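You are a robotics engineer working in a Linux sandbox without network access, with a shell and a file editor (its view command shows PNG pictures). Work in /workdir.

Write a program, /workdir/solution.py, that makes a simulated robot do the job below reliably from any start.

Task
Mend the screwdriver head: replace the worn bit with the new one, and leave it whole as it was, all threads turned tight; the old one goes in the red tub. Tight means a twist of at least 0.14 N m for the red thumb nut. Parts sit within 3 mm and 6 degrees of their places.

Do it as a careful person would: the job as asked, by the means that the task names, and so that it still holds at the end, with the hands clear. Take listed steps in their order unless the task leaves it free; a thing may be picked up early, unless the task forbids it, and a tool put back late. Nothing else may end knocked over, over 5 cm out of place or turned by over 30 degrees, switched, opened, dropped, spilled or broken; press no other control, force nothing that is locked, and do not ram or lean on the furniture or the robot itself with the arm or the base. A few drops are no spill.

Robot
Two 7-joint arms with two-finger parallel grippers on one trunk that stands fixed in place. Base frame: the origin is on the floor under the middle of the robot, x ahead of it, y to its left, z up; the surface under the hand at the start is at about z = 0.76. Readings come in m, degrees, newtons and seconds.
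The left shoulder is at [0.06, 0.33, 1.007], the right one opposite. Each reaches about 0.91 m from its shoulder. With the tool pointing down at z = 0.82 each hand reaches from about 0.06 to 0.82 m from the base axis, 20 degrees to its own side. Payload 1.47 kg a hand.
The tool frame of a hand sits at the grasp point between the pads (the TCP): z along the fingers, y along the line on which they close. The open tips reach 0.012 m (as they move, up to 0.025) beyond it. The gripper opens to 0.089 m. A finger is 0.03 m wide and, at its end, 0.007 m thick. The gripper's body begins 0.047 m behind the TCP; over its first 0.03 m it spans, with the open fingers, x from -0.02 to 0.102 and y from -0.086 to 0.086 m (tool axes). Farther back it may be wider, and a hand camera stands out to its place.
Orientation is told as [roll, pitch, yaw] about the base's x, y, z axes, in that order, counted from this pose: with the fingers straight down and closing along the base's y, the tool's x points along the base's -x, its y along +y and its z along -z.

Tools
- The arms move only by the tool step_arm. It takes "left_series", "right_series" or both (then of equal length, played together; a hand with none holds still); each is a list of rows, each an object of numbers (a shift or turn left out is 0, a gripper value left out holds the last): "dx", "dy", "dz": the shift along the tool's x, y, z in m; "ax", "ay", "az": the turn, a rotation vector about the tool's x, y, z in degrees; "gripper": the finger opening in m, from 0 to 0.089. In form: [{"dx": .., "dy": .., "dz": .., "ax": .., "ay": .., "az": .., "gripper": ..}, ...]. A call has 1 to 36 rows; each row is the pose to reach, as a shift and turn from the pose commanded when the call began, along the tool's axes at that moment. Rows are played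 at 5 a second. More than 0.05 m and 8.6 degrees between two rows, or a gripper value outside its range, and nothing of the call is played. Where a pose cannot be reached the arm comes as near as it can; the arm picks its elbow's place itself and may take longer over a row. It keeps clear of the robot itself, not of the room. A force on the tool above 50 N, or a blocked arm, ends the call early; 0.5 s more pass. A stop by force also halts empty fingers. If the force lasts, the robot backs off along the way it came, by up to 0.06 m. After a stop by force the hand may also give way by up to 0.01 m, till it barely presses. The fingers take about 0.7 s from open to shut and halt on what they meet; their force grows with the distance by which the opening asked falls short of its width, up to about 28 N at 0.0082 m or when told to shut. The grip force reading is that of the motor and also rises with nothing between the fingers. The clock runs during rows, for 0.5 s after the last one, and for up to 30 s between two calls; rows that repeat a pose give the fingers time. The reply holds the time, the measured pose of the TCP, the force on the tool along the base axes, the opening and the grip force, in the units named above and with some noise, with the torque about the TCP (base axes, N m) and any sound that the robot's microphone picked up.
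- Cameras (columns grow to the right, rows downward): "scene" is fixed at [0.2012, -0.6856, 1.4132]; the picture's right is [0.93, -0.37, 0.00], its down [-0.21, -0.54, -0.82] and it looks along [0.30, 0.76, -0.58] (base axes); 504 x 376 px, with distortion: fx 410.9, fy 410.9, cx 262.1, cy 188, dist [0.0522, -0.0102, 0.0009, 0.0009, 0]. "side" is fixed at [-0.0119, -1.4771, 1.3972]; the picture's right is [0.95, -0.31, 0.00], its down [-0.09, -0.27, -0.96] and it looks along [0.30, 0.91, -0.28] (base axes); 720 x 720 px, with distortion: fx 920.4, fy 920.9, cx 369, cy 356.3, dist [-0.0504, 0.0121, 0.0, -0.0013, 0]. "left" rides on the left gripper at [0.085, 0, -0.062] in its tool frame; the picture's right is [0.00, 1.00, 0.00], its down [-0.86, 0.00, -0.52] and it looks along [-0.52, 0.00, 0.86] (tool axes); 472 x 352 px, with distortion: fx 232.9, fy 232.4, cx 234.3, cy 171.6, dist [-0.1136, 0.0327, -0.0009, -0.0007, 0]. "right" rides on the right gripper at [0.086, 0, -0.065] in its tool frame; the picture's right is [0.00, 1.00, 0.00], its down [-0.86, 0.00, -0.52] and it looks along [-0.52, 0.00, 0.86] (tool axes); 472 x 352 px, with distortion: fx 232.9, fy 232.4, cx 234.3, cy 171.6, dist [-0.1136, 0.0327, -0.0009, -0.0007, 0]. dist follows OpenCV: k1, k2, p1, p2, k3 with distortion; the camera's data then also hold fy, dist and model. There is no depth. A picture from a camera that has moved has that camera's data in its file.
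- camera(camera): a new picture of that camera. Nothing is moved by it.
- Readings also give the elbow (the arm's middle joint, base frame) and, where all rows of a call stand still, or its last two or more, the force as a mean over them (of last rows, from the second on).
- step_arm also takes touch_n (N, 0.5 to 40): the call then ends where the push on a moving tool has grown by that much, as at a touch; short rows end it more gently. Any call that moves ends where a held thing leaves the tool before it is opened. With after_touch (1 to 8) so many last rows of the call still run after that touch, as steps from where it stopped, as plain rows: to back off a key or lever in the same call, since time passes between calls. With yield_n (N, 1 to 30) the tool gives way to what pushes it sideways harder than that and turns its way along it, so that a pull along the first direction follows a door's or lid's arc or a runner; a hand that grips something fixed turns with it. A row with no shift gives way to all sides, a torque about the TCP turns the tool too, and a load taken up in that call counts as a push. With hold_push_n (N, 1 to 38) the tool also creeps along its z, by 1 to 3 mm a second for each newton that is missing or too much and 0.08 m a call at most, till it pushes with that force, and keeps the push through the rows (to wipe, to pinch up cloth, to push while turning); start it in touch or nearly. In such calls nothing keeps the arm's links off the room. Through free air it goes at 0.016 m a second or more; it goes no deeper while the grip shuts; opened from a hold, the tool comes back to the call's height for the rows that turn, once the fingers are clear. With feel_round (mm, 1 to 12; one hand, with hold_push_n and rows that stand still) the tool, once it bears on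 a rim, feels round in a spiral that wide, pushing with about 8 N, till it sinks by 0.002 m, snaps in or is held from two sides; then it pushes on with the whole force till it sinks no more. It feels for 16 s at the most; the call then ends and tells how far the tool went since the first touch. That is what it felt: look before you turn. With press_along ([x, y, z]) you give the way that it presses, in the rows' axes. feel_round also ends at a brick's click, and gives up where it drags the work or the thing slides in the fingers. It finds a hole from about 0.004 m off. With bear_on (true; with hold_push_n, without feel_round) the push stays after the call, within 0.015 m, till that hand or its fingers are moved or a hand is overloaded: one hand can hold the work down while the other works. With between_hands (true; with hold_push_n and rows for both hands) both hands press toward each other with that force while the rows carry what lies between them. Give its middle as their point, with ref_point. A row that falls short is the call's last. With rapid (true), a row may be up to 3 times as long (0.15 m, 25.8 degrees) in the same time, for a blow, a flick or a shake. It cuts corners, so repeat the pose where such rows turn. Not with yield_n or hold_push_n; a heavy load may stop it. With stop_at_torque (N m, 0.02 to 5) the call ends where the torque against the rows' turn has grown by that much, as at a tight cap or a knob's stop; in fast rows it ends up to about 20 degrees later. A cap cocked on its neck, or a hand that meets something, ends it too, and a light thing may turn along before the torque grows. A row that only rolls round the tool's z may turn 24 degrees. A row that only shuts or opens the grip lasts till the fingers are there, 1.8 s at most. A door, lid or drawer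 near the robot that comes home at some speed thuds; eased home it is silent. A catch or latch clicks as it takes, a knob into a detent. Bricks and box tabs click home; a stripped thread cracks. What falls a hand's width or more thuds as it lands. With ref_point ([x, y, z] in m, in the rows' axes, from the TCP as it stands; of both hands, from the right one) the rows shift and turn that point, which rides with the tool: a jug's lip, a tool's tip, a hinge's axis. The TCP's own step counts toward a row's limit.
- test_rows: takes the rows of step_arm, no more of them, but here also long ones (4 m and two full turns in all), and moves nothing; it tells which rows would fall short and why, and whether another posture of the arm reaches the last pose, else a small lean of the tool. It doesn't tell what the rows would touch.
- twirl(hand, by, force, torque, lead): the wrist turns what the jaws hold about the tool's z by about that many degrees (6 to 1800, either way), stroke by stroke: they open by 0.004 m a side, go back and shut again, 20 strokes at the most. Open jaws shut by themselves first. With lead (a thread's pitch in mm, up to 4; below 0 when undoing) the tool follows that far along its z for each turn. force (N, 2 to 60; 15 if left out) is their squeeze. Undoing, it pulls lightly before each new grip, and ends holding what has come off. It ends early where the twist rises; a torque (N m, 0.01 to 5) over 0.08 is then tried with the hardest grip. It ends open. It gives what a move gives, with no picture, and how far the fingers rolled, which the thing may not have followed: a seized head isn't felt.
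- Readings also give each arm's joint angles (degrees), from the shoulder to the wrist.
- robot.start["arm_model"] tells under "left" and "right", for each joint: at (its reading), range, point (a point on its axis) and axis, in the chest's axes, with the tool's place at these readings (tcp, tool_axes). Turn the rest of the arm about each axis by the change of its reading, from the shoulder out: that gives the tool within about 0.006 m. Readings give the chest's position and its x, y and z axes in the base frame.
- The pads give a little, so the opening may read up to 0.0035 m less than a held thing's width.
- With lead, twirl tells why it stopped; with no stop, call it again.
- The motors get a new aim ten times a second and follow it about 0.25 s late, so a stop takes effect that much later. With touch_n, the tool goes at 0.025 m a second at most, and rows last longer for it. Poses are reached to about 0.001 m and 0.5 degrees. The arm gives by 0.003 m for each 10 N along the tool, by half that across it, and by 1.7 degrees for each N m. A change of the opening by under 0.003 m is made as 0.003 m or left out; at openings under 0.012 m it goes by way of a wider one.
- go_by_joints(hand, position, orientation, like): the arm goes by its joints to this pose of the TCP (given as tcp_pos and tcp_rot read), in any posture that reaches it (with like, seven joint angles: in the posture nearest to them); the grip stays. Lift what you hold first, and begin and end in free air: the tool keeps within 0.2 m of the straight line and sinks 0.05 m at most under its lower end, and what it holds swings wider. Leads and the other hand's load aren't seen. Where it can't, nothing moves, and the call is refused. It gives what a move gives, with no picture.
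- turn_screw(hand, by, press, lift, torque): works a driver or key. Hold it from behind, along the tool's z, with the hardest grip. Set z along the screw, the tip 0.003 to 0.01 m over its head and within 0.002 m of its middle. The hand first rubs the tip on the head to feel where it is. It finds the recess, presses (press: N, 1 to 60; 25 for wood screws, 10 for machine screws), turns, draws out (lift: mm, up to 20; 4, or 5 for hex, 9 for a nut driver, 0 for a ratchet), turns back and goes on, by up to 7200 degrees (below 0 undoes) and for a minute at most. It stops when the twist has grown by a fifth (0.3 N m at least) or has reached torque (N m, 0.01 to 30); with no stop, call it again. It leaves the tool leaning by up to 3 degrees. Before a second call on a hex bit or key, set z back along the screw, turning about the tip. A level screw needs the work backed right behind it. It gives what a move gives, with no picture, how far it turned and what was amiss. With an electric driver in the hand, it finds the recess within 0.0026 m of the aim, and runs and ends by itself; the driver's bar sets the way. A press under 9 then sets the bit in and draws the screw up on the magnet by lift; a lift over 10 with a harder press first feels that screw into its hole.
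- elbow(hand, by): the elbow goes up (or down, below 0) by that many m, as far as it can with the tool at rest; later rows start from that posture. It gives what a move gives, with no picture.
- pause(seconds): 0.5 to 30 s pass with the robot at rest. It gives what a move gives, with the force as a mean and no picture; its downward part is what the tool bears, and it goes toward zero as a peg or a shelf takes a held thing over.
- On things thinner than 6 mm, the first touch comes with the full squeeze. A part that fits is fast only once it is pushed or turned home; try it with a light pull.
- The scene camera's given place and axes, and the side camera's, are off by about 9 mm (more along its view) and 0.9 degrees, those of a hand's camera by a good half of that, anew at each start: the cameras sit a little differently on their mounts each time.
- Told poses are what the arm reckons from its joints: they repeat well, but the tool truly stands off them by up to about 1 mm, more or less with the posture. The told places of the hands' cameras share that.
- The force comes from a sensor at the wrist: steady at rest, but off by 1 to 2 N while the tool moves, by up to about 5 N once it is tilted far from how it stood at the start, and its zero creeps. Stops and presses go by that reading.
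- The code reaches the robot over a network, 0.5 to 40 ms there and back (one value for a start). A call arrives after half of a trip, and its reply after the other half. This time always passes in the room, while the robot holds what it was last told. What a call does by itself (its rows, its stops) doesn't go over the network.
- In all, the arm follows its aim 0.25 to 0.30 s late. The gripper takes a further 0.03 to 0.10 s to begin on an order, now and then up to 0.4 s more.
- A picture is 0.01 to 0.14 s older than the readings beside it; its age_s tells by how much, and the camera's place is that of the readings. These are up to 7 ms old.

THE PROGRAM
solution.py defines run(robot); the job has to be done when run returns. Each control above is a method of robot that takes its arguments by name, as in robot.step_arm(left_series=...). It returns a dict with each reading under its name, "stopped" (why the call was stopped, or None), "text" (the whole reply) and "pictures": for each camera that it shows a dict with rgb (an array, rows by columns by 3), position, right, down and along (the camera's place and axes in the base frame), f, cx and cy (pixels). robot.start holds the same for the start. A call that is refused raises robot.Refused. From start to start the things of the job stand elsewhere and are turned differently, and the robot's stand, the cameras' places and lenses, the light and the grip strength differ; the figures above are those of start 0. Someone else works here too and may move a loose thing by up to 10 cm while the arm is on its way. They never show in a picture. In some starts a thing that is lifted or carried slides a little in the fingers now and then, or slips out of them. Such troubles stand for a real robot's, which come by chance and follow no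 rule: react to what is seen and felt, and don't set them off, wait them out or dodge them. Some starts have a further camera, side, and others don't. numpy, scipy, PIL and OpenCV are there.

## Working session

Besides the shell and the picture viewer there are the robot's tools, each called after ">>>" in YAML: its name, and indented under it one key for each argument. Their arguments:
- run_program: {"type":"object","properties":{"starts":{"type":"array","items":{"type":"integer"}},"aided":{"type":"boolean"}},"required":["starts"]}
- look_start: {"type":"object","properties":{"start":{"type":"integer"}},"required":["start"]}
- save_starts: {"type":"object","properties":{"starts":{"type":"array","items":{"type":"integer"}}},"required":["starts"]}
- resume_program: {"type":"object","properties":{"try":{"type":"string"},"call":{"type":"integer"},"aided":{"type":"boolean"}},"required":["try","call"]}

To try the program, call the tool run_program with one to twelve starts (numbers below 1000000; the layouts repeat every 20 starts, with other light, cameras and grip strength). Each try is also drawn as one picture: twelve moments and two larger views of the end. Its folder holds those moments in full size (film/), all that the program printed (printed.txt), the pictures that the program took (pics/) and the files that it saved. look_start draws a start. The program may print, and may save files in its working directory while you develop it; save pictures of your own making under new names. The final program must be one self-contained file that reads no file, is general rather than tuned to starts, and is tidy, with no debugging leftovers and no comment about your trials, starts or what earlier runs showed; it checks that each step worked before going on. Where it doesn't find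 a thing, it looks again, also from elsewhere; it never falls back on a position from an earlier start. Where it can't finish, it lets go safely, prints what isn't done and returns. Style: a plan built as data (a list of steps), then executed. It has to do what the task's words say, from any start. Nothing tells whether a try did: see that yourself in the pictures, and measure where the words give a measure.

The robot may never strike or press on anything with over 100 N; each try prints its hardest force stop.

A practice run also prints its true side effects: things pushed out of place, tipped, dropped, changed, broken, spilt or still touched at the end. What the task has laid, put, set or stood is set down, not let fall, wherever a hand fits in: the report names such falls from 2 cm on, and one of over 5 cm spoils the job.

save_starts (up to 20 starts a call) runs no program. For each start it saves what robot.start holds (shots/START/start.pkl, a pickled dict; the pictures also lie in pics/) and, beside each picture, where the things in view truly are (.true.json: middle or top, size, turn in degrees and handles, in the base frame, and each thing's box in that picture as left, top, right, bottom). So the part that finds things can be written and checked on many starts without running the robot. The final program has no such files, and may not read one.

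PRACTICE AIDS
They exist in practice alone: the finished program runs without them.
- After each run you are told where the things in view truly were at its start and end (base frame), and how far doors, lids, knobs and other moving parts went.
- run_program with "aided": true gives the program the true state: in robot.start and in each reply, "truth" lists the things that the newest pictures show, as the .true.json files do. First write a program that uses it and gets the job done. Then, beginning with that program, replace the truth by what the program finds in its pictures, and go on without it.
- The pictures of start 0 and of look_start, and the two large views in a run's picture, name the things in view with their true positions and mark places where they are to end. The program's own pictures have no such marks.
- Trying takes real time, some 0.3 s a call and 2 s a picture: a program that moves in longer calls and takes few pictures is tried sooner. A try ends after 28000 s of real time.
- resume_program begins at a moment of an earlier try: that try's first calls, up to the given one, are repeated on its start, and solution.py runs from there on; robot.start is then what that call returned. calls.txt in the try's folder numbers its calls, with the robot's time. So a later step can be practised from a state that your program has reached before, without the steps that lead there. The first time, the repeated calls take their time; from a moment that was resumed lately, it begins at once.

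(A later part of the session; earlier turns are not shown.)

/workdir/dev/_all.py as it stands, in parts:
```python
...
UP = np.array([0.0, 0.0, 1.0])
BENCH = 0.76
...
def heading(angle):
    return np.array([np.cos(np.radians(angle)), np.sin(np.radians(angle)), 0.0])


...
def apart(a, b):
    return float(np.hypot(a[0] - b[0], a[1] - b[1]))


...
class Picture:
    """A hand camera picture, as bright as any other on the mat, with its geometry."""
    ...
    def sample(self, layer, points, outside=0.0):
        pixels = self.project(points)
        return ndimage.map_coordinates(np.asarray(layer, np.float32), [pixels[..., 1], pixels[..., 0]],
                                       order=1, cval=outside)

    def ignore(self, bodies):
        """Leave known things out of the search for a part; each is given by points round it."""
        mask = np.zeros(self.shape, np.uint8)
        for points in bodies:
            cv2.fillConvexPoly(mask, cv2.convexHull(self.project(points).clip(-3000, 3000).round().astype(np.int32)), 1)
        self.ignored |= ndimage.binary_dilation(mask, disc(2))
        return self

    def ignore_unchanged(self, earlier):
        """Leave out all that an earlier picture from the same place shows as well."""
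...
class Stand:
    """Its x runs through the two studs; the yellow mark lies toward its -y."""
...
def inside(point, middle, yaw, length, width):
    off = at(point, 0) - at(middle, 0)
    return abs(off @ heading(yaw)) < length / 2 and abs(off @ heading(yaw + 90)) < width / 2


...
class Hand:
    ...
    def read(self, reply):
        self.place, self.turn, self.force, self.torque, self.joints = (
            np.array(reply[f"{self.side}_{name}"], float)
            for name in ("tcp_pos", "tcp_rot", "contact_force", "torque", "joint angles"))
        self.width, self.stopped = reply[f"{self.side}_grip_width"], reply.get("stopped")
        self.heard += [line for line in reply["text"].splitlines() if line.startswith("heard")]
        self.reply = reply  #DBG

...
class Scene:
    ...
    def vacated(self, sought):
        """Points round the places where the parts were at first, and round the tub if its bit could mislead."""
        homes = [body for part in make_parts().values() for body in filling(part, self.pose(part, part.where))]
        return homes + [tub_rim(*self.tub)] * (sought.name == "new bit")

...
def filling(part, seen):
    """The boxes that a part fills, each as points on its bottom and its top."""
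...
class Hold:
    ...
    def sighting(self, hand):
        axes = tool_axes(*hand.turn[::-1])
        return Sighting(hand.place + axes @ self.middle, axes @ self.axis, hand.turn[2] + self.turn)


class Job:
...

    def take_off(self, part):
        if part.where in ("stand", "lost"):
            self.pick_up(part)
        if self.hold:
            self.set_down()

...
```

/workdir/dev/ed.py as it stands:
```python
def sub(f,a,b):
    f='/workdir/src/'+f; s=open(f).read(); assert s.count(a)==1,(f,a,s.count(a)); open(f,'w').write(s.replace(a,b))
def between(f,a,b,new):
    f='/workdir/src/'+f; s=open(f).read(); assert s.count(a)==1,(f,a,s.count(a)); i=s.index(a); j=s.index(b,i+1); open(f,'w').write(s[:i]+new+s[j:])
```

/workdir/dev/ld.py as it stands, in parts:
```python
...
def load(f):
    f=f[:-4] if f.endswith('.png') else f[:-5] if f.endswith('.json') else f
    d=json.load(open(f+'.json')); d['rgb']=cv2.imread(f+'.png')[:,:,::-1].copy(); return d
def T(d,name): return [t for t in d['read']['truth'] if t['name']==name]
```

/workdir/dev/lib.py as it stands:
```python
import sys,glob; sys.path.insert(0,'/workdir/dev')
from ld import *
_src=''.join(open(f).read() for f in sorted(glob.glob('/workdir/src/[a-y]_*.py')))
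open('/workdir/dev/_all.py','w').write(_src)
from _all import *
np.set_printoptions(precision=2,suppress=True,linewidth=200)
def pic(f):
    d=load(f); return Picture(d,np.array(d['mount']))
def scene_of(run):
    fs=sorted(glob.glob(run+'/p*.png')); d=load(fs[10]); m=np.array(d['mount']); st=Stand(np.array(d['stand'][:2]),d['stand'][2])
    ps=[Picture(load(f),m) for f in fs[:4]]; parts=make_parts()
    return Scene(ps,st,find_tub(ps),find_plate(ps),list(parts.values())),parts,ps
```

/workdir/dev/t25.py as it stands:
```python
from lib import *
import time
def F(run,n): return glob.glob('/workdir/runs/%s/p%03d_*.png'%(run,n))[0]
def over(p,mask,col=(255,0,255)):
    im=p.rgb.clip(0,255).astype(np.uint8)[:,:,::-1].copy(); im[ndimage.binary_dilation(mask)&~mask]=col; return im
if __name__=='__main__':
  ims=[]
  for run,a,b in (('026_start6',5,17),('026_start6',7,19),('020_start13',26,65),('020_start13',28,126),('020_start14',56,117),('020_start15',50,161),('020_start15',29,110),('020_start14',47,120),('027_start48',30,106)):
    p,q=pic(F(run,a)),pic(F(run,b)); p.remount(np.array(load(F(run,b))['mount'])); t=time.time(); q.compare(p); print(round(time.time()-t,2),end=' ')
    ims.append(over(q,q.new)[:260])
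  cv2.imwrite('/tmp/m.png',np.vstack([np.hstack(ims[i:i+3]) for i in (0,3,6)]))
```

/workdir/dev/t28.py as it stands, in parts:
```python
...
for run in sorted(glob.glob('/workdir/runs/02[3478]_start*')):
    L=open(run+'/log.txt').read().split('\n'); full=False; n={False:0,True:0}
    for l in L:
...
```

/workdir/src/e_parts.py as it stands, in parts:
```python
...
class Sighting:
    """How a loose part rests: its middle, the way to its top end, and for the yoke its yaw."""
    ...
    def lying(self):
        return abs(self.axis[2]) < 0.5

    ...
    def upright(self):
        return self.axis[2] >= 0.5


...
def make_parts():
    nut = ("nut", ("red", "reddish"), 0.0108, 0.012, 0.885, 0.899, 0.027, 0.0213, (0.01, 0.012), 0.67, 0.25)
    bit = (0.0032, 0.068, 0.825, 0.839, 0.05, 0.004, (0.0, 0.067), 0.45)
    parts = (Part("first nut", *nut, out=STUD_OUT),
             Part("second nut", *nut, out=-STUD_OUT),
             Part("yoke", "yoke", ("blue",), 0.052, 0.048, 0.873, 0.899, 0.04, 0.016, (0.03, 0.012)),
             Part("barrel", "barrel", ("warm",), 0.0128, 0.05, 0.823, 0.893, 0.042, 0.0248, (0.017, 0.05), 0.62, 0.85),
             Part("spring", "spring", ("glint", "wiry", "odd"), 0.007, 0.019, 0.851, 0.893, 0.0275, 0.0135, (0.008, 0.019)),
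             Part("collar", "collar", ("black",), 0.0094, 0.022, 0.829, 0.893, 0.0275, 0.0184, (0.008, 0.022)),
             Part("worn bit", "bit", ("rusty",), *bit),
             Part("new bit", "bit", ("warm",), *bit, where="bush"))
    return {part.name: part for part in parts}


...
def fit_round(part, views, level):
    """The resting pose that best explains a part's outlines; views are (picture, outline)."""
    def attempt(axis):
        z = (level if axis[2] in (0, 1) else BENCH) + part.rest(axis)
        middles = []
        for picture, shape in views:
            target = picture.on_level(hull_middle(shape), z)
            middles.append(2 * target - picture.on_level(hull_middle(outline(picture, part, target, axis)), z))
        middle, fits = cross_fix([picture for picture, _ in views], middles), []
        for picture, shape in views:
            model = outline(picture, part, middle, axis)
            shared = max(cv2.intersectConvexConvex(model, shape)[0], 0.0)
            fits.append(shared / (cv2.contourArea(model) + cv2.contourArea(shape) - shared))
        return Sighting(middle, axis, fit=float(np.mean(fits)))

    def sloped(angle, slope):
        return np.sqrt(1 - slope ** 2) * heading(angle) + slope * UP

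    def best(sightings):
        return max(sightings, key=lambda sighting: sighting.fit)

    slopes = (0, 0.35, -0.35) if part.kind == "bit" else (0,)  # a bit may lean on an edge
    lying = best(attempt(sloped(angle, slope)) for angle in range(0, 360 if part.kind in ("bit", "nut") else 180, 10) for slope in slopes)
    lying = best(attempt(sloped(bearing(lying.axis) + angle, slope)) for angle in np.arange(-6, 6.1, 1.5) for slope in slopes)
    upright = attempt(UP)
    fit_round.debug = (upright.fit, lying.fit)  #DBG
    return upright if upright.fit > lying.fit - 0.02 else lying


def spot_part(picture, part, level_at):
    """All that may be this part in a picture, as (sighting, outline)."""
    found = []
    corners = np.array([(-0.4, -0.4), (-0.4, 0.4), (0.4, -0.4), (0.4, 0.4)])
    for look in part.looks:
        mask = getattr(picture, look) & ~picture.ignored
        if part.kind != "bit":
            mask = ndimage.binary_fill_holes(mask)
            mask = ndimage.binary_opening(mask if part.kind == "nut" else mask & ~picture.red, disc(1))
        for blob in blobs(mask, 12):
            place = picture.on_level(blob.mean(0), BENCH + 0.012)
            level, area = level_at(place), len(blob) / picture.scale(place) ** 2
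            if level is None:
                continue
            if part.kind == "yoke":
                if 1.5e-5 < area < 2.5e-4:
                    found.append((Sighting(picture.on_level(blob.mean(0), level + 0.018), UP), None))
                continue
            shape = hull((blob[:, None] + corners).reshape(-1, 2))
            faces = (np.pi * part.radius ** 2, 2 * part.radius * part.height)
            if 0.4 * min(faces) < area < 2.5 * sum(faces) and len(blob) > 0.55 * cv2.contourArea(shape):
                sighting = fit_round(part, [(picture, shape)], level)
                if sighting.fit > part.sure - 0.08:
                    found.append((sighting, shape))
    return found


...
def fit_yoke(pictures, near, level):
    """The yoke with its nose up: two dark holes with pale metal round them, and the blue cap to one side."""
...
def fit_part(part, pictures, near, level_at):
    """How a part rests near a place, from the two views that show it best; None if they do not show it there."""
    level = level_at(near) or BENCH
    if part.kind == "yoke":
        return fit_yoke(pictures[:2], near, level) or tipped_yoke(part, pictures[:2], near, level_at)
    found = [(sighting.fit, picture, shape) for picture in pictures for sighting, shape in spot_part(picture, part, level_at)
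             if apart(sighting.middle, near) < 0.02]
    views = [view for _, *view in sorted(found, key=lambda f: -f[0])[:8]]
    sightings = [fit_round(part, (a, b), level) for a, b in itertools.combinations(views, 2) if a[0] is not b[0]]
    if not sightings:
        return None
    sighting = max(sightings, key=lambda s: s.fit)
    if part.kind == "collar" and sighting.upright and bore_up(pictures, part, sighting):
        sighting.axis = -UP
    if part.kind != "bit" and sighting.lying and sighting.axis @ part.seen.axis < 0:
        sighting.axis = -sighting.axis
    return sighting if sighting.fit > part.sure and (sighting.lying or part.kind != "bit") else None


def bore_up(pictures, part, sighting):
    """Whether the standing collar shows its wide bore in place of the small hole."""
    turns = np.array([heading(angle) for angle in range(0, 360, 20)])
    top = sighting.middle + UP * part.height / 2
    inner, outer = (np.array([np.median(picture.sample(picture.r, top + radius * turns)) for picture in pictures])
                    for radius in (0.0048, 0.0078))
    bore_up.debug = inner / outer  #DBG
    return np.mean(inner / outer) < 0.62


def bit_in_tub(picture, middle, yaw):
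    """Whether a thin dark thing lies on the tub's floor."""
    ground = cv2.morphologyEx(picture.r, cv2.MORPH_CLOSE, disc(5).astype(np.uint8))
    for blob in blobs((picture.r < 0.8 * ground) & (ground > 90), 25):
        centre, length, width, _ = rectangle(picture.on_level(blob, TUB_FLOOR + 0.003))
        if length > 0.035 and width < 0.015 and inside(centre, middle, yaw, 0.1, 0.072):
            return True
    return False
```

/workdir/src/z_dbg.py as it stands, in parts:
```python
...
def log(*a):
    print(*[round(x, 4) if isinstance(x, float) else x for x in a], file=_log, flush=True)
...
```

```bash
cd /workdir/dev && python3 - <<'E'
from ed import *
sub('e_parts.py','inside(centre, middle, yaw, 0.1, 0.072)','inside(centre, middle, yaw, 0.07, 0.05)')
sub('e_parts.py','"""Whether a thin dark thing lies on the tub\'s floor."""','"""Whether a thin dark thing lies on the tub\'s floor, clear of its dark walls."""')
sub('e_parts.py','return sighting if sighting.fit > part.sure and (sighting.lying or part.kind != "bit") else None','return sighting if sighting.fit > part.sure else None')
sub('e_parts.py','''    level = level_at(near) or BENCH
    if part.kind == "yoke":
        return fit_yoke(pictures[:2], near, level) or''','''    if part.kind == "yoke":
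        return fit_yoke(pictures[:2], near, level_at(near) or BENCH) or''')
sub('e_parts.py','''    sightings = [fit_round(part, (a, b), level) for a, b in itertools.combinations(views, 2) if a[0] is not b[0]]''','''    levels = {level_at(near + 0.015 * heading(angle)) or BENCH for angle in range(0, 360, 45)}
    sightings = [fit_round(part, (a, b), level) for a, b in itertools.combinations(views, 2) if a[0] is not b[0] for level in levels]''')
sub('e_parts.py','bore_up(pictures, part, sighting):\n        sighting.axis','bore_up(pictures[:2], part, sighting):\n        sighting.axis')
sub('e_parts.py','picture.sample(picture.r, top + radius * turns))','picture.sample(picture.r, top + radius * turns, 1.0))')
sub('e_parts.py','    bore_up.debug = inner / outer  #DBG\n','')
sub('e_parts.py','    fit_round.debug = (upright.fit, lying.fit)  #DBG\n','')
E
cat > t29.py <<'E'
from lib import *
import re,json
from t25 import F,over
NAMES={'return spring':'spring','brass barrel':'barrel','nose yoke':'yoke','black collar':'collar'}
def replay(run):
    """yield (part, scene, changes, truth) for each pass of 'again' pictures"""
    sc,parts,_=scene_of('/workdir/runs/'+run); L=open('/workdir/runs/'+run+'/log.txt').read().split('\n'); cur=None; i=0
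    while i<len(L):
        l=L[i]; i+=1
        m=re.match(r'== (\w+) (.*?) t\d',l)
        if m:
            if cur: cur.where={'take_off':'bench','scrap':'tub'}.get(act,'stand')
            act,cur=m.group(1),parts.get(m.group(2))
        if 'again' in l and l.startswith('  pic'):
            n=int(l.split()[1][1:4]); fs=[F(run,n+k) for k in range(10)]; i+=9; ds=[load(f) for f in fs]
            sc.stand=Stand(np.array(ds[0]['stand'][:2]),ds[0]['stand'][2]); T={}
            for d in ds:
                for t in d['read']['truth']:
                    if 'centre' in t: T[(t['name'],tuple(np.round(t['centre'],2)))]=t
            cur.where='lost'; known=[]
            for t in T.values():
                nm=NAMES.get(t['name'],'first nut' if 'nut' in t['name'] else None)
                if nm and parts[nm].kind!=cur.kind:
                    c=np.array(t['centre'])+(0.0085*heading(t['yaw']+90) if nm=='yoke' else 0); known+=filling(parts[nm],Sighting(c,UP,t['yaw']))
            ch=[]
            for k,f in enumerate(fs):
                e=Picture(load(F(run,k+1)),np.array(ds[0]['mount'])); ch.append(pic(f).ignore_unchanged(e).ignore(known+sc.vacated(cur)))
            cur.seen=Sighting(np.zeros(3),UP)
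            yield cur,sc,ch,[t for t in T.values() if (cur.name if cur.kind=='bit' else cur.kind) in t['name']],n
if __name__=='__main__':
  for run in sys.argv[1:]:
    for part,sc,ch,tr,n in replay(run):
        if part.kind!='bit': continue
        print(run,n,part.name,[(t['centre'],t['tilt']) for t in tr])
        found=sorted([s for p in ch for s,_ in spot_part(p,part,sc.level)],key=lambda s:-s.fit); tried=[]
        for s in found:
            if all(apart(s.middle,q)>0.015 for q in tried) and len(tried)<4:
                tried.append(s.middle); r=fit_part(part,ch,s.middle,sc.level)
                print('   ',(s.middle*1000).round(),s.axis[2],'%.2f'%s.fit,'->',r and ((r.middle*1000).round(),float(r.axis[2]),round(r.fit,2)))
E
python3 t29.py 028_start0 028_start2 028_start5 028_start12 028_start15
```

```text
028_start0 79 worn bit [([0.334, 0.138, 0.794], 0)]
    [334. 137. 775.] -0.35 0.56 -> None
028_start0 116 new bit [([0.424, 0.013, 0.794], 0)]
    [533. -44. 775.] -0.35 0.78 -> (array([529., -34., 775.]), -0.35, 0.64)
    [407.   7. 775.] -0.35 0.45 -> None
028_start0 130 new bit [([0.424, 0.013, 0.794], 0)]
    [533. -44. 775.] -0.35 0.77 -> (array([529., -35., 775.]), -0.35, 0.69)
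028_start0 144 new bit [([0.424, 0.013, 0.794], 0)]
    [529. -36. 775.] -0.35 0.77 -> (array([529., -35., 775.]), -0.35, 0.7)
028_start0 158 new bit [([0.424, 0.013, 0.794], 0)]
    [533. -45. 775.] -0.35 0.75 -> (array([533., -45., 775.]), -0.35, 0.64)
    [406.   6. 775.] -0.35 0.52 -> None
    [523. -15. 810.] 1.0 0.41 -> None
    [336. 136. 775.] 0.35 0.38 -> None
028_start2 138 new bit []
    [ 410. -251.  775.] -0.35 0.55 -> (array([ 416., -263.,  775.]), -0.35, 0.5)
028_start2 152 new bit []
    [ 411. -253.  775.] -0.35 0.56 -> (array([ 411., -251.,  775.]), -0.35, 0.5)
028_start2 166 new bit []
    [ 416. -262.  775.] -0.35 0.54 -> (array([ 417., -263.,  775.]), -0.35, 0.48)
028_start2 180 new bit []
    [ 411. -252.  775.] -0.35 0.53 -> (array([ 417., -263.,  775.]), -0.35, 0.49)
028_start5 162 new bit [([0.608, -0.033, 0.81], 0)]
    [ 477. -319.  775.] 0.35 0.89 -> (array([ 479., -320.,  775.]), 0.35, 0.53)
    [ 559. -106.  775.] -0.35 0.53 -> None
028_start12 60 worn bit [([0.711, -0.036, 0.77], 106)]
    [707. -39. 775.] 0.35 0.72 -> (array([709., -37., 775.]), -0.35, 0.7)
028_start12 74 worn bit [([0.718, -0.044, 0.763], 92)]
    [711. -49. 775.] -0.35 0.82 -> (array([707., -56., 763.]), 0.0, 0.57)
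028_start12 90 new bit [([0.643, 0.025, 0.81], 0)]
    [578. -17. 775.] -0.35 0.74 -> (array([579., -17., 775.]), -0.35, 0.67)
028_start12 104 new bit [([0.643, 0.025, 0.81], 0)]
    [578. -17. 775.] -0.35 0.71 -> (array([578., -18., 775.]), -0.35, 0.69)
028_start12 118 new bit [([0.643, 0.025, 0.81], 0)]
    [578. -17. 775.] -0.35 0.70 -> (array([579., -18., 775.]), -0.35, 0.67)
028_start12 132 new bit [([0.643, 0.025, 0.81], 0)]
    [578. -17. 775.] -0.35 0.70 -> (array([579., -18., 775.]), -0.35, 0.66)
028_start15 88 worn bit [([0.391, -0.468, 0.794], 0)]
    [ 381. -482.  775.] -0.35 0.76 -> None
```

```bash
cd /workdir; wc -l src/*.py; cat dev/mk.sh; cat src/a_head.py src/b_pic.py
```

```text
   54 src/a_head.py
  159 src/b_pic.py
  100 src/c_stand.py
   89 src/d_bench.py
  240 src/e_parts.py
  183 src/f_hand.py
  103 src/g_scene.py
  692 src/h_job.py
   32 src/z_dbg.py
 1652 total
#!/bin/bash
cd /workdir; cat src/[a-z]_*.py > solution.py; python3 -m py_compile solution.py && echo built
"""Mend the screwdriver head: take it apart, swap the worn bit for the new one, build it up again.

The right arm does the work and finds everything with its own camera.
Lengths are in metres, angles in degrees, forces in newtons, all in the base frame.
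"""
import contextlib
import itertools
from dataclasses import dataclass, field

import cv2
import numpy as np
from scipy import ndimage
from scipy.optimize import least_squares
from scipy.spatial.transform import Rotation

UP = np.array([0.0, 0.0, 1.0])
BENCH = 0.76


class Trouble(Exception):
    """A step did not give what it should."""


class NotFound(Trouble):
    """A search of the whole bench gave nothing."""


class OutOfReach(Trouble):
    """The arm fell short of its aim."""


def wrap(angle):
    return (angle + 180.0) % 360.0 - 180.0


def heading(angle):
    return np.array([np.cos(np.radians(angle)), np.sin(np.radians(angle)), 0.0])


def bearing(vector):
    return float(np.degrees(np.arctan2(vector[1], vector[0])))


def at(point, z):
    return np.array([point[0], point[1], z], float)


def apart(a, b):
    return float(np.hypot(a[0] - b[0], a[1] - b[1]))


def tool_axes(yaw, pitch=0.0, roll=0.0):
    return Rotation.from_euler("xyz", [roll, pitch, yaw], degrees=True).as_matrix() @ np.diag([-1.0, 1.0, -1.0])


# ---------------------------------------------------------------- pictures

MAT_LEVEL = 105.0
FINGER_ROW = 205  # the fingers show below this row


class Picture:
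    """A hand camera picture, as bright as any other on the mat, with its geometry."""

    def __init__(self, data, mount):
        self.data = data
        self.matrix = np.array([[data["f"], 0, data["cx"]], [0, data.get("fy", data["f"]), data["cy"]], [0, 0, 1.0]])
        self.dist = np.array(data.get("dist", np.zeros(5)), float)
        self.remount(mount)
        rgb = cv2.GaussianBlur(np.asarray(data["rgb"], np.float32), (0, 0), 0.6)
        r, g, b = np.moveaxis(rgb, -1, 0)
        mat = (g > 1.3 * r) & (g > 1.1 * b) & (b > 1.1 * r) & (g > 40)
        if mat.sum() > 2000:
            rgb *= MAT_LEVEL / np.median(g[mat])
        self.rgb = rgb
        self.r, self.g, self.b = np.moveaxis(rgb + 4.0, -1, 0)
        self.shape = self.r.shape
        self.ignored = np.zeros(self.shape, bool)

    def remount(self, mount):
        """Correct the told camera place by a shift and a turn in the camera's own axes."""
        told = np.array([self.data["right"], self.data["down"], self.data["along"]], float).T
        self.place = np.array(self.data["position"], float) + told @ mount[:3]
        self.axes = told @ Rotation.from_rotvec(mount[3:]).as_matrix()

    def project(self, points):
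        local = (np.asarray(points, float) - self.place) @ self.axes
        depth = np.maximum(local[..., 2], 1e-3)
        x, y = local[..., 0] / depth, local[..., 1] / depth
        k1, k2, p1, p2, k3 = self.dist
        r2 = np.minimum(x * x + y * y, 3.0)
        gain = 1 + r2 * (k1 + r2 * (k2 + r2 * k3))
        u = x * gain + 2 * p1 * x * y + p2 * (r2 + 2 * x * x)
        v = y * gain + 2 * p2 * x * y + p1 * (r2 + 2 * y * y)
        return np.stack([u, v], -1) * self.matrix.diagonal()[:2] + self.matrix[:2, 2]

    def on_level(self, pixels, z):
        """Where the rays through these pixels meet the height z."""
        pixels = np.asarray(pixels, float)
        flat = cv2.undistortPointsIter(pixels.reshape(-1, 1, 2), self.matrix, self.dist, None, None,
                                       (cv2.TERM_CRITERIA_COUNT, 20, 0))[:, 0]
        rays = np.c_[flat, np.ones(len(flat))] @ self.axes.T
        reach = (z - self.place[2]) / np.minimum(rays[:, 2], -0.05)
        return (self.place + rays * reach[:, None]).reshape(pixels.shape[:-1] + (3,))

    def scale(self, point):
        """Pixels for each metre at this point."""
        return self.matrix[0, 0] / max((point - self.place) @ self.axes[:, 2], 1e-3)

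    def sample(self, layer, points, outside=0.0):
        pixels = self.project(points)
        return ndimage.map_coordinates(np.asarray(layer, np.float32), [pixels[..., 1], pixels[..., 0]],
                                       order=1, cval=outside)

    def ignore(self, bodies):
        """Leave known things out of the search for a part; each is given by points round it."""
        mask = np.zeros(self.shape, np.uint8)
        for points in bodies:
            cv2.fillConvexPoly(mask, cv2.convexHull(self.project(points).clip(-3000, 3000).round().astype(np.int32)), 1)
        self.ignored |= ndimage.binary_dilation(mask, disc(2))
        return self

    def ignore_unchanged(self, earlier):
        """Leave out all that an earlier picture from the same place shows as well."""
        source = earlier.project(self.on_level(np.dstack(np.indices(self.shape)[::-1]), BENCH)).astype(np.float32)
        before = cv2.remap(earlier.rgb, source, None, cv2.INTER_LINEAR, borderMode=cv2.BORDER_REPLICATE)
        gain = (100 * (self.rgb.sum(-1) + 30) / (before.sum(-1) + 30)).clip(0, 255).astype(np.uint8)
        before *= cv2.medianBlur(gain, 101)[..., None] / 100
        change = np.maximum(self.rgb - cv2.dilate(before, None), cv2.erode(before, None) - self.rgb) - 0.12 * before
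        self.ignored |= ~ndimage.binary_closing((change.max(-1) > 10) & ~self.green, disc(2))
        return self

    @property
    def red(self):
        return (self.r > 1.45 * self.g) & (self.r > 1.4 * self.b) & (self.g < 1.45 * self.b) & (self.r > 45)

    @property
    def reddish(self):
        return self.r > 1.25 * np.maximum(self.g, self.b)

    @property
    def blue(self):
        return (self.b > 0.98 * self.g) & (self.b > 1.19 * self.r) & (self.g > 45)

    @property
    def yellow(self):
        return (self.r > 1.6 * self.b) & (self.g > 1.5 * self.b) & (self.g > 130)

    @property
    def white(self):
        return (self.rgb.min(-1) > 150) & (self.r > 0.85 * self.g)

    @property
    def pale(self):
        return (self.r > 120) & (self.r > 0.85 * self.g)

    @property
    def green(self):
        return (self.g > 1.25 * self.r) & (self.g > 1.08 * self.b) & (self.g > 45)

    @property
    def warm(self):
        return self.r - self.b > 0.1 * (self.r + self.b)

    @property
    def rusty(self):
        return self.warm & (self.g < 120)

    @property
    def black(self):
        return (self.g < 42) | ((self.g < 125) & (self.r > 0.85 * self.g) & (self.r < 1.3 * self.g) & (self.b > 0.75 * self.g))

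    @property
    def glint(self):
        """Small and lighter than what is round it."""
        light = cv2.morphologyEx(self.r, cv2.MORPH_TOPHAT, disc(14).astype(np.uint8))
        return ndimage.binary_closing((light > 50) & (self.r > 0.8 * self.g) & (self.r < 1.25 * self.g), disc(2))

    @property
    def wiry(self):
        detail = cv2.GaussianBlur(np.abs(cv2.GaussianBlur(self.r, (0, 0), 0.5) - cv2.GaussianBlur(self.r, (0, 0), 1.5)), (0, 0), 1.5)
        return ndimage.binary_erosion(ndimage.binary_fill_holes(detail > 5), disc(2))

    @property
    def odd(self):
        """Unlike the ground round it."""
        ground = cv2.medianBlur(self.rgb.clip(0, 255).astype(np.uint8), 51)
        return ndimage.binary_closing(np.abs(self.rgb - ground).max(-1) > 26, disc(2))

    @property
    def mat(self):
        r, g, b = (cv2.GaussianBlur(c, (0, 0), 1.5) for c in (self.r, self.g, self.b))
        tint = (b - r) / np.maximum(g - r, 1)
        return self.green & (tint > np.median(tint[self.green]) - 0.17)


def blobs(mask, least=6):
    """The pixels (column, row) of each patch of a mask."""
    count, labels, stats, _ = cv2.connectedComponentsWithStats(mask.astype(np.uint8))
    return [np.argwhere(labels[top:top + rows, left:left + columns] == i)[:, ::-1] + np.array([left, top], float)
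            for i, (left, top, columns, rows, area) in enumerate(stats) if i and area >= least]


def disc(radius):
    span = np.arange(-int(radius), int(radius) + 1)
    return np.hypot(span[:, None], span[None, :]) <= radius


def rectangle(points):
    """Middle, length, width and yaw of the smallest rectangle round level points."""
    middle, sides, angle = cv2.minAreaRect((points[:, :2] * 1000).astype(np.float32))
    return np.array(middle) / 1000, max(sides) / 1000, min(sides) / 1000, angle + (0 if sides[0] >= sides[1] else 90)
```

```bash
cd /workdir; cat src/c_stand.py src/d_bench.py
```

```text
# ---------------------------------------------------------------- the service stand

STUD_OUT, STUD_TOP, BASE_TOP = 0.04, 0.8985, 0.776
SCREWS = [(x * 0.062, y * 0.042, 0.7775) for x in (-1, 1) for y in (-1, 1)]
MARK = (0.0, -0.043, BASE_TOP)


@dataclass
class Stand:
    """Its x runs through the two studs; the yellow mark lies toward its -y."""
    middle: np.ndarray
    yaw: float

    def point(self, x, y, z):
        x, y, z = (np.asarray(v, float)[..., None] for v in np.broadcast_arrays(x, y, z))
        return at(self.middle, 0) + x * heading(self.yaw) + y * heading(self.yaw + 90) + z * UP


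def find_stand(pictures):
    """The stand's blue base; which way round it lies is left open."""
    found = []
    for picture in pictures:
        for blob in blobs(ndimage.binary_closing(picture.blue, disc(3)), 1200):
            middle, length, width, yaw = rectangle(picture.on_level(blob, BASE_TOP - 0.002))
            misfit = abs(length - 0.15) + abs(width - 0.11)
            if misfit < 0.02:
                found.append((misfit + 0.03 * apart(middle, picture.place), Stand(middle, yaw)))
    return min(found, key=lambda f: f[0])[1] if found else None


def pale_dot(picture, ground, contrast, point, radius, search):
    """The middle pixel of a small pale dot that a coloured ground surrounds, near where a point shows."""
    guess, scale = picture.project(point), picture.scale(point)
    found = []
    around = cv2.morphologyEx(contrast, cv2.MORPH_CLOSE, disc(radius * scale + 3).astype(np.uint8))
    for blob in blobs(ndimage.binary_fill_holes(ground) & (contrast < 0.55 * around), 2):
        off = np.linalg.norm(blob.mean(0) - guess)
        if off < search * scale and 0.25 < len(blob) / (np.pi * (radius * scale) ** 2) < 2.5:
            found.append((off, *blob.mean(0)))
    if not found:
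        return None
    middle = np.array(min(found)[1:])
    rows, columns = np.indices(picture.shape)
    for _ in range(2):
        reach = np.hypot(columns - middle[0], rows - middle[1]) - radius * scale
        inner, ring = reach < 1.5, (reach >= 1.5) & (reach < 3)
        level = np.median(contrast[ring])
        weight = np.clip((level - contrast[inner]) / level - 0.15, 0, 0.55)
        middle = np.array([columns[inner], rows[inner]]) @ weight / max(weight.sum(), 1e-6)
    return middle


def stand_marks(picture, stand, search):
    """The screw heads and stud ends that a picture shows, as (picture, spot on the stand, pixel)."""
    redness = (picture.r - picture.g) / (picture.r + picture.g)
    blueness = (picture.b - picture.r) / (picture.b + picture.r)
    marks = [((x, 0, STUD_TOP), picture.red, redness, 0.0025) for x in (-STUD_OUT, STUD_OUT)]
    marks += [(spot, picture.blue, blueness, 0.004) for spot in SCREWS]
    pixels = [pale_dot(picture, ground, contrast, stand.point(*spot), radius, search) for spot, ground, contrast, radius in marks]
    return [(picture, mark[0], pixel) for mark, pixel in zip(marks, pixels) if pixel is not None]


def stand_shift(picture, stand):
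    """How far the stand's screw heads lie from where they were; None if too few of them show."""
    shifts = [picture.on_level(pixel, spot[2]) - stand.point(*spot)
              for _, spot, pixel in stand_marks(picture, stand, 0.005) if spot in SCREWS]
    return float(np.median(np.linalg.norm(shifts, axis=1))) if len(shifts) >= 2 else None


def calibrate(pictures, stand, mount, doubt):
    """Fit the stand's place and the camera's seat on the hand, known to within doubt, to views from all round."""
    along = np.linspace(-0.02, 0.02, 5)
    yellow = [sum(p.sample(ndimage.binary_dilation(p.yellow, disc(5)), stand.point(along, side * MARK[1], MARK[2])).sum()
                  for p in pictures) for side in (1, -1)]
    yaw = stand.yaw + (180 if yellow[1] > yellow[0] else 0)
    state = np.r_[stand.middle, np.radians(yaw), mount]

    def unpack(values):
        for picture in pictures:
            picture.remount(values[3:])
        return Stand(values[:2], float(np.degrees(values[2])))

    def misses(values, marks):
        guess = unpack(values)
        return np.array([picture.project(guess.point(*spot)) - pixel for picture, spot, pixel in marks])

    def cost(values, marks):
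        return np.r_[misses(values, marks).ravel(), (values[3:] - mount) / (doubt * np.repeat([1, 2], 3))]

    for search in (0.025, 0.004):
        guess = unpack(state)
        marks = [mark for picture in pictures for mark in stand_marks(picture, guess, search)]
        if len(marks) < 10:
            raise Trouble("too little of the stand can be made out")
        state = least_squares(cost, state, args=(marks,), loss="soft_l1", f_scale=0.5, x_scale=0.01).x
    if np.median(np.linalg.norm(misses(state, marks), axis=1)) > 1.2:
        raise Trouble("the views of the stand do not agree")
    calibrate.debug = (marks, misses(state, marks))  #DBG
    return unpack(state), state[3:]

# ---------------------------------------------------------------- the bench

CELL = 0.003
GRID = np.stack(np.meshgrid(np.arange(0.15, 0.84, CELL), np.arange(-0.70, 0.48, CELL), [BENCH], indexing="ij"), -1)[:, :, 0]
TUB_RIM, TUB_FLOOR, PLATE_TOP = 0.794, 0.764, 0.766


def from_cells(point):
    return np.linalg.norm(GRID[..., :2] - point[:2], axis=-1)


def inside(point, middle, yaw, length, width):
    off = at(point, 0) - at(middle, 0)
    return abs(off @ heading(yaw)) < length / 2 and abs(off @ heading(yaw + 90)) < width / 2


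def find_tub(pictures):
    """Middle and yaw of the red tub's rim."""
    found = []
    for picture in pictures:
        for blob in blobs(picture.red, 1200):
            middle, length, width, yaw = rectangle(picture.on_level(blob, TUB_RIM - 0.002))
            misfit = abs(length - 0.125) + abs(width - 0.092)
            if misfit < 0.025:
                found.append((misfit + 0.02 * apart(middle, picture.place), middle, yaw))
    return min(found, key=lambda f: f[0])[1:] if found else None


def find_plate(pictures):
    """Middle of the new bit's stand: a white square with a green bush on it."""
    found = []
    for picture in pictures:
        lightness = picture.rgb.min(-1)
        for level in (150, 180, 210):
            white = ndimage.binary_opening(picture.white & (lightness > level), disc(1))
            for blob in blobs(white, 300):
                points = picture.on_level(blob, PLATE_TOP)
                middle, length, width, _ = rectangle(points)
                if 0.053 < width and length < 0.068:
                    turns = np.array([heading(a) for a in range(0, 360, 30)])
                    bush = picture.sample(picture.green, at(middle, 0.777) + 0.007 * turns).mean()
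                    rim = picture.sample(white, at(middle, PLATE_TOP) + 0.025 * turns).mean()
                    if bush > 0.4 and rim > 0.7:
                        found.append((abs(length - 0.06) + abs(width - 0.06), middle))
    return min(found, key=lambda f: f[0])[1] if found else None


def map_bench(pictures):
    """Two masks over GRID: the bench top behind its front edge, and where that is bare."""
    seen = np.max([p.sample(p.mat, GRID) for p in pictures], axis=0) > 0.5
    seen = ndimage.binary_closing(ndimage.binary_opening(seen, disc(2)), disc(3))
    padded = np.pad(seen, ((100, 100), (0, 0))).astype(float)
    columns = np.arange(seen.shape[1])
    edges = [np.round(first + slope * (columns - columns.mean())).astype(int)
             for first in range(100) for slope in np.arange(-0.25, 0.25, 0.01)]
    edge = max(edges, key=lambda e: sum(padded[e + 100 + k, columns].sum() - padded[e + 99 - k, columns].sum()
                                        for k in (0, 3, 6)))
    top = np.arange(seen.shape[0])[:, None] >= edge
    return top, seen & top


def patch(middle, yaw, length, width, top):
    """Upright columns (x, y, top) that fill a rectangle."""
    x, y = np.meshgrid(*(np.linspace(-side / 2, side / 2, int(side / 0.006) + 2) for side in (length, width)))
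    return Stand(middle, yaw).point(x.ravel(), y.ravel(), top)


def tub_rim(middle, yaw):
    return np.vstack([patch(at(middle, 0) + side * 0.0595 * heading(yaw), yaw, 0.006, 0.092, TUB_RIM) for side in (-1, 1)]
                     + [patch(at(middle, 0) + side * 0.043 * heading(yaw + 90), yaw, 0.125, 0.006, TUB_RIM) for side in (-1, 1)])


def hand_clearance(columns, tcp, yaw, pitch, opening, sight=None):
    """The least gap between the columns and the hand, taken as a set of balls, or its camera's line of sight."""
    balls = [(x, side * (opening / 2 + out), z, radius) for side in (-1, 1) for x in (-0.008, 0.008)
             for out, z, radius in ((0.003, 0.019, 0.006), (0.005, 0.005, 0.007), (0.008, -0.01, 0.009), (0.014, -0.028, 0.012))]
    balls += [(0, y, -0.065, 0.022) for y in (-0.055, -0.028, 0, 0.028, 0.055)]
    balls += [(x, y, -0.068, 0.023) for x in (0.04, 0.08) for y in (-0.015, 0.015)]
    balls += [(0, 0, -z, 0.055) for z in (0.12, 0.17, 0.22, 0.27)]
    balls, axes = np.array(balls), tool_axes(yaw, pitch)
    middles, radii = tcp + balls[:, :3] @ axes.T, balls[:, 3]
    if sight is not None:
        middles = np.vstack([middles, np.linspace(tcp + axes @ CAMERA, sight, 6)[1:3]])
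        radii = np.r_[radii, 0, 0]
    near = columns[np.linalg.norm(columns[:, :2] - tcp[:2], axis=1) < 0.1 + apart(tcp, tcp - 0.27 * axes[:, 2]) + 0.06]
    gaps = middles[:, None] - near[None]
    gaps[..., 2] = np.maximum(gaps[..., 2], 0)
    return float((np.linalg.norm(gaps, axis=-1).min(1, initial=1.0) - radii).min())
```

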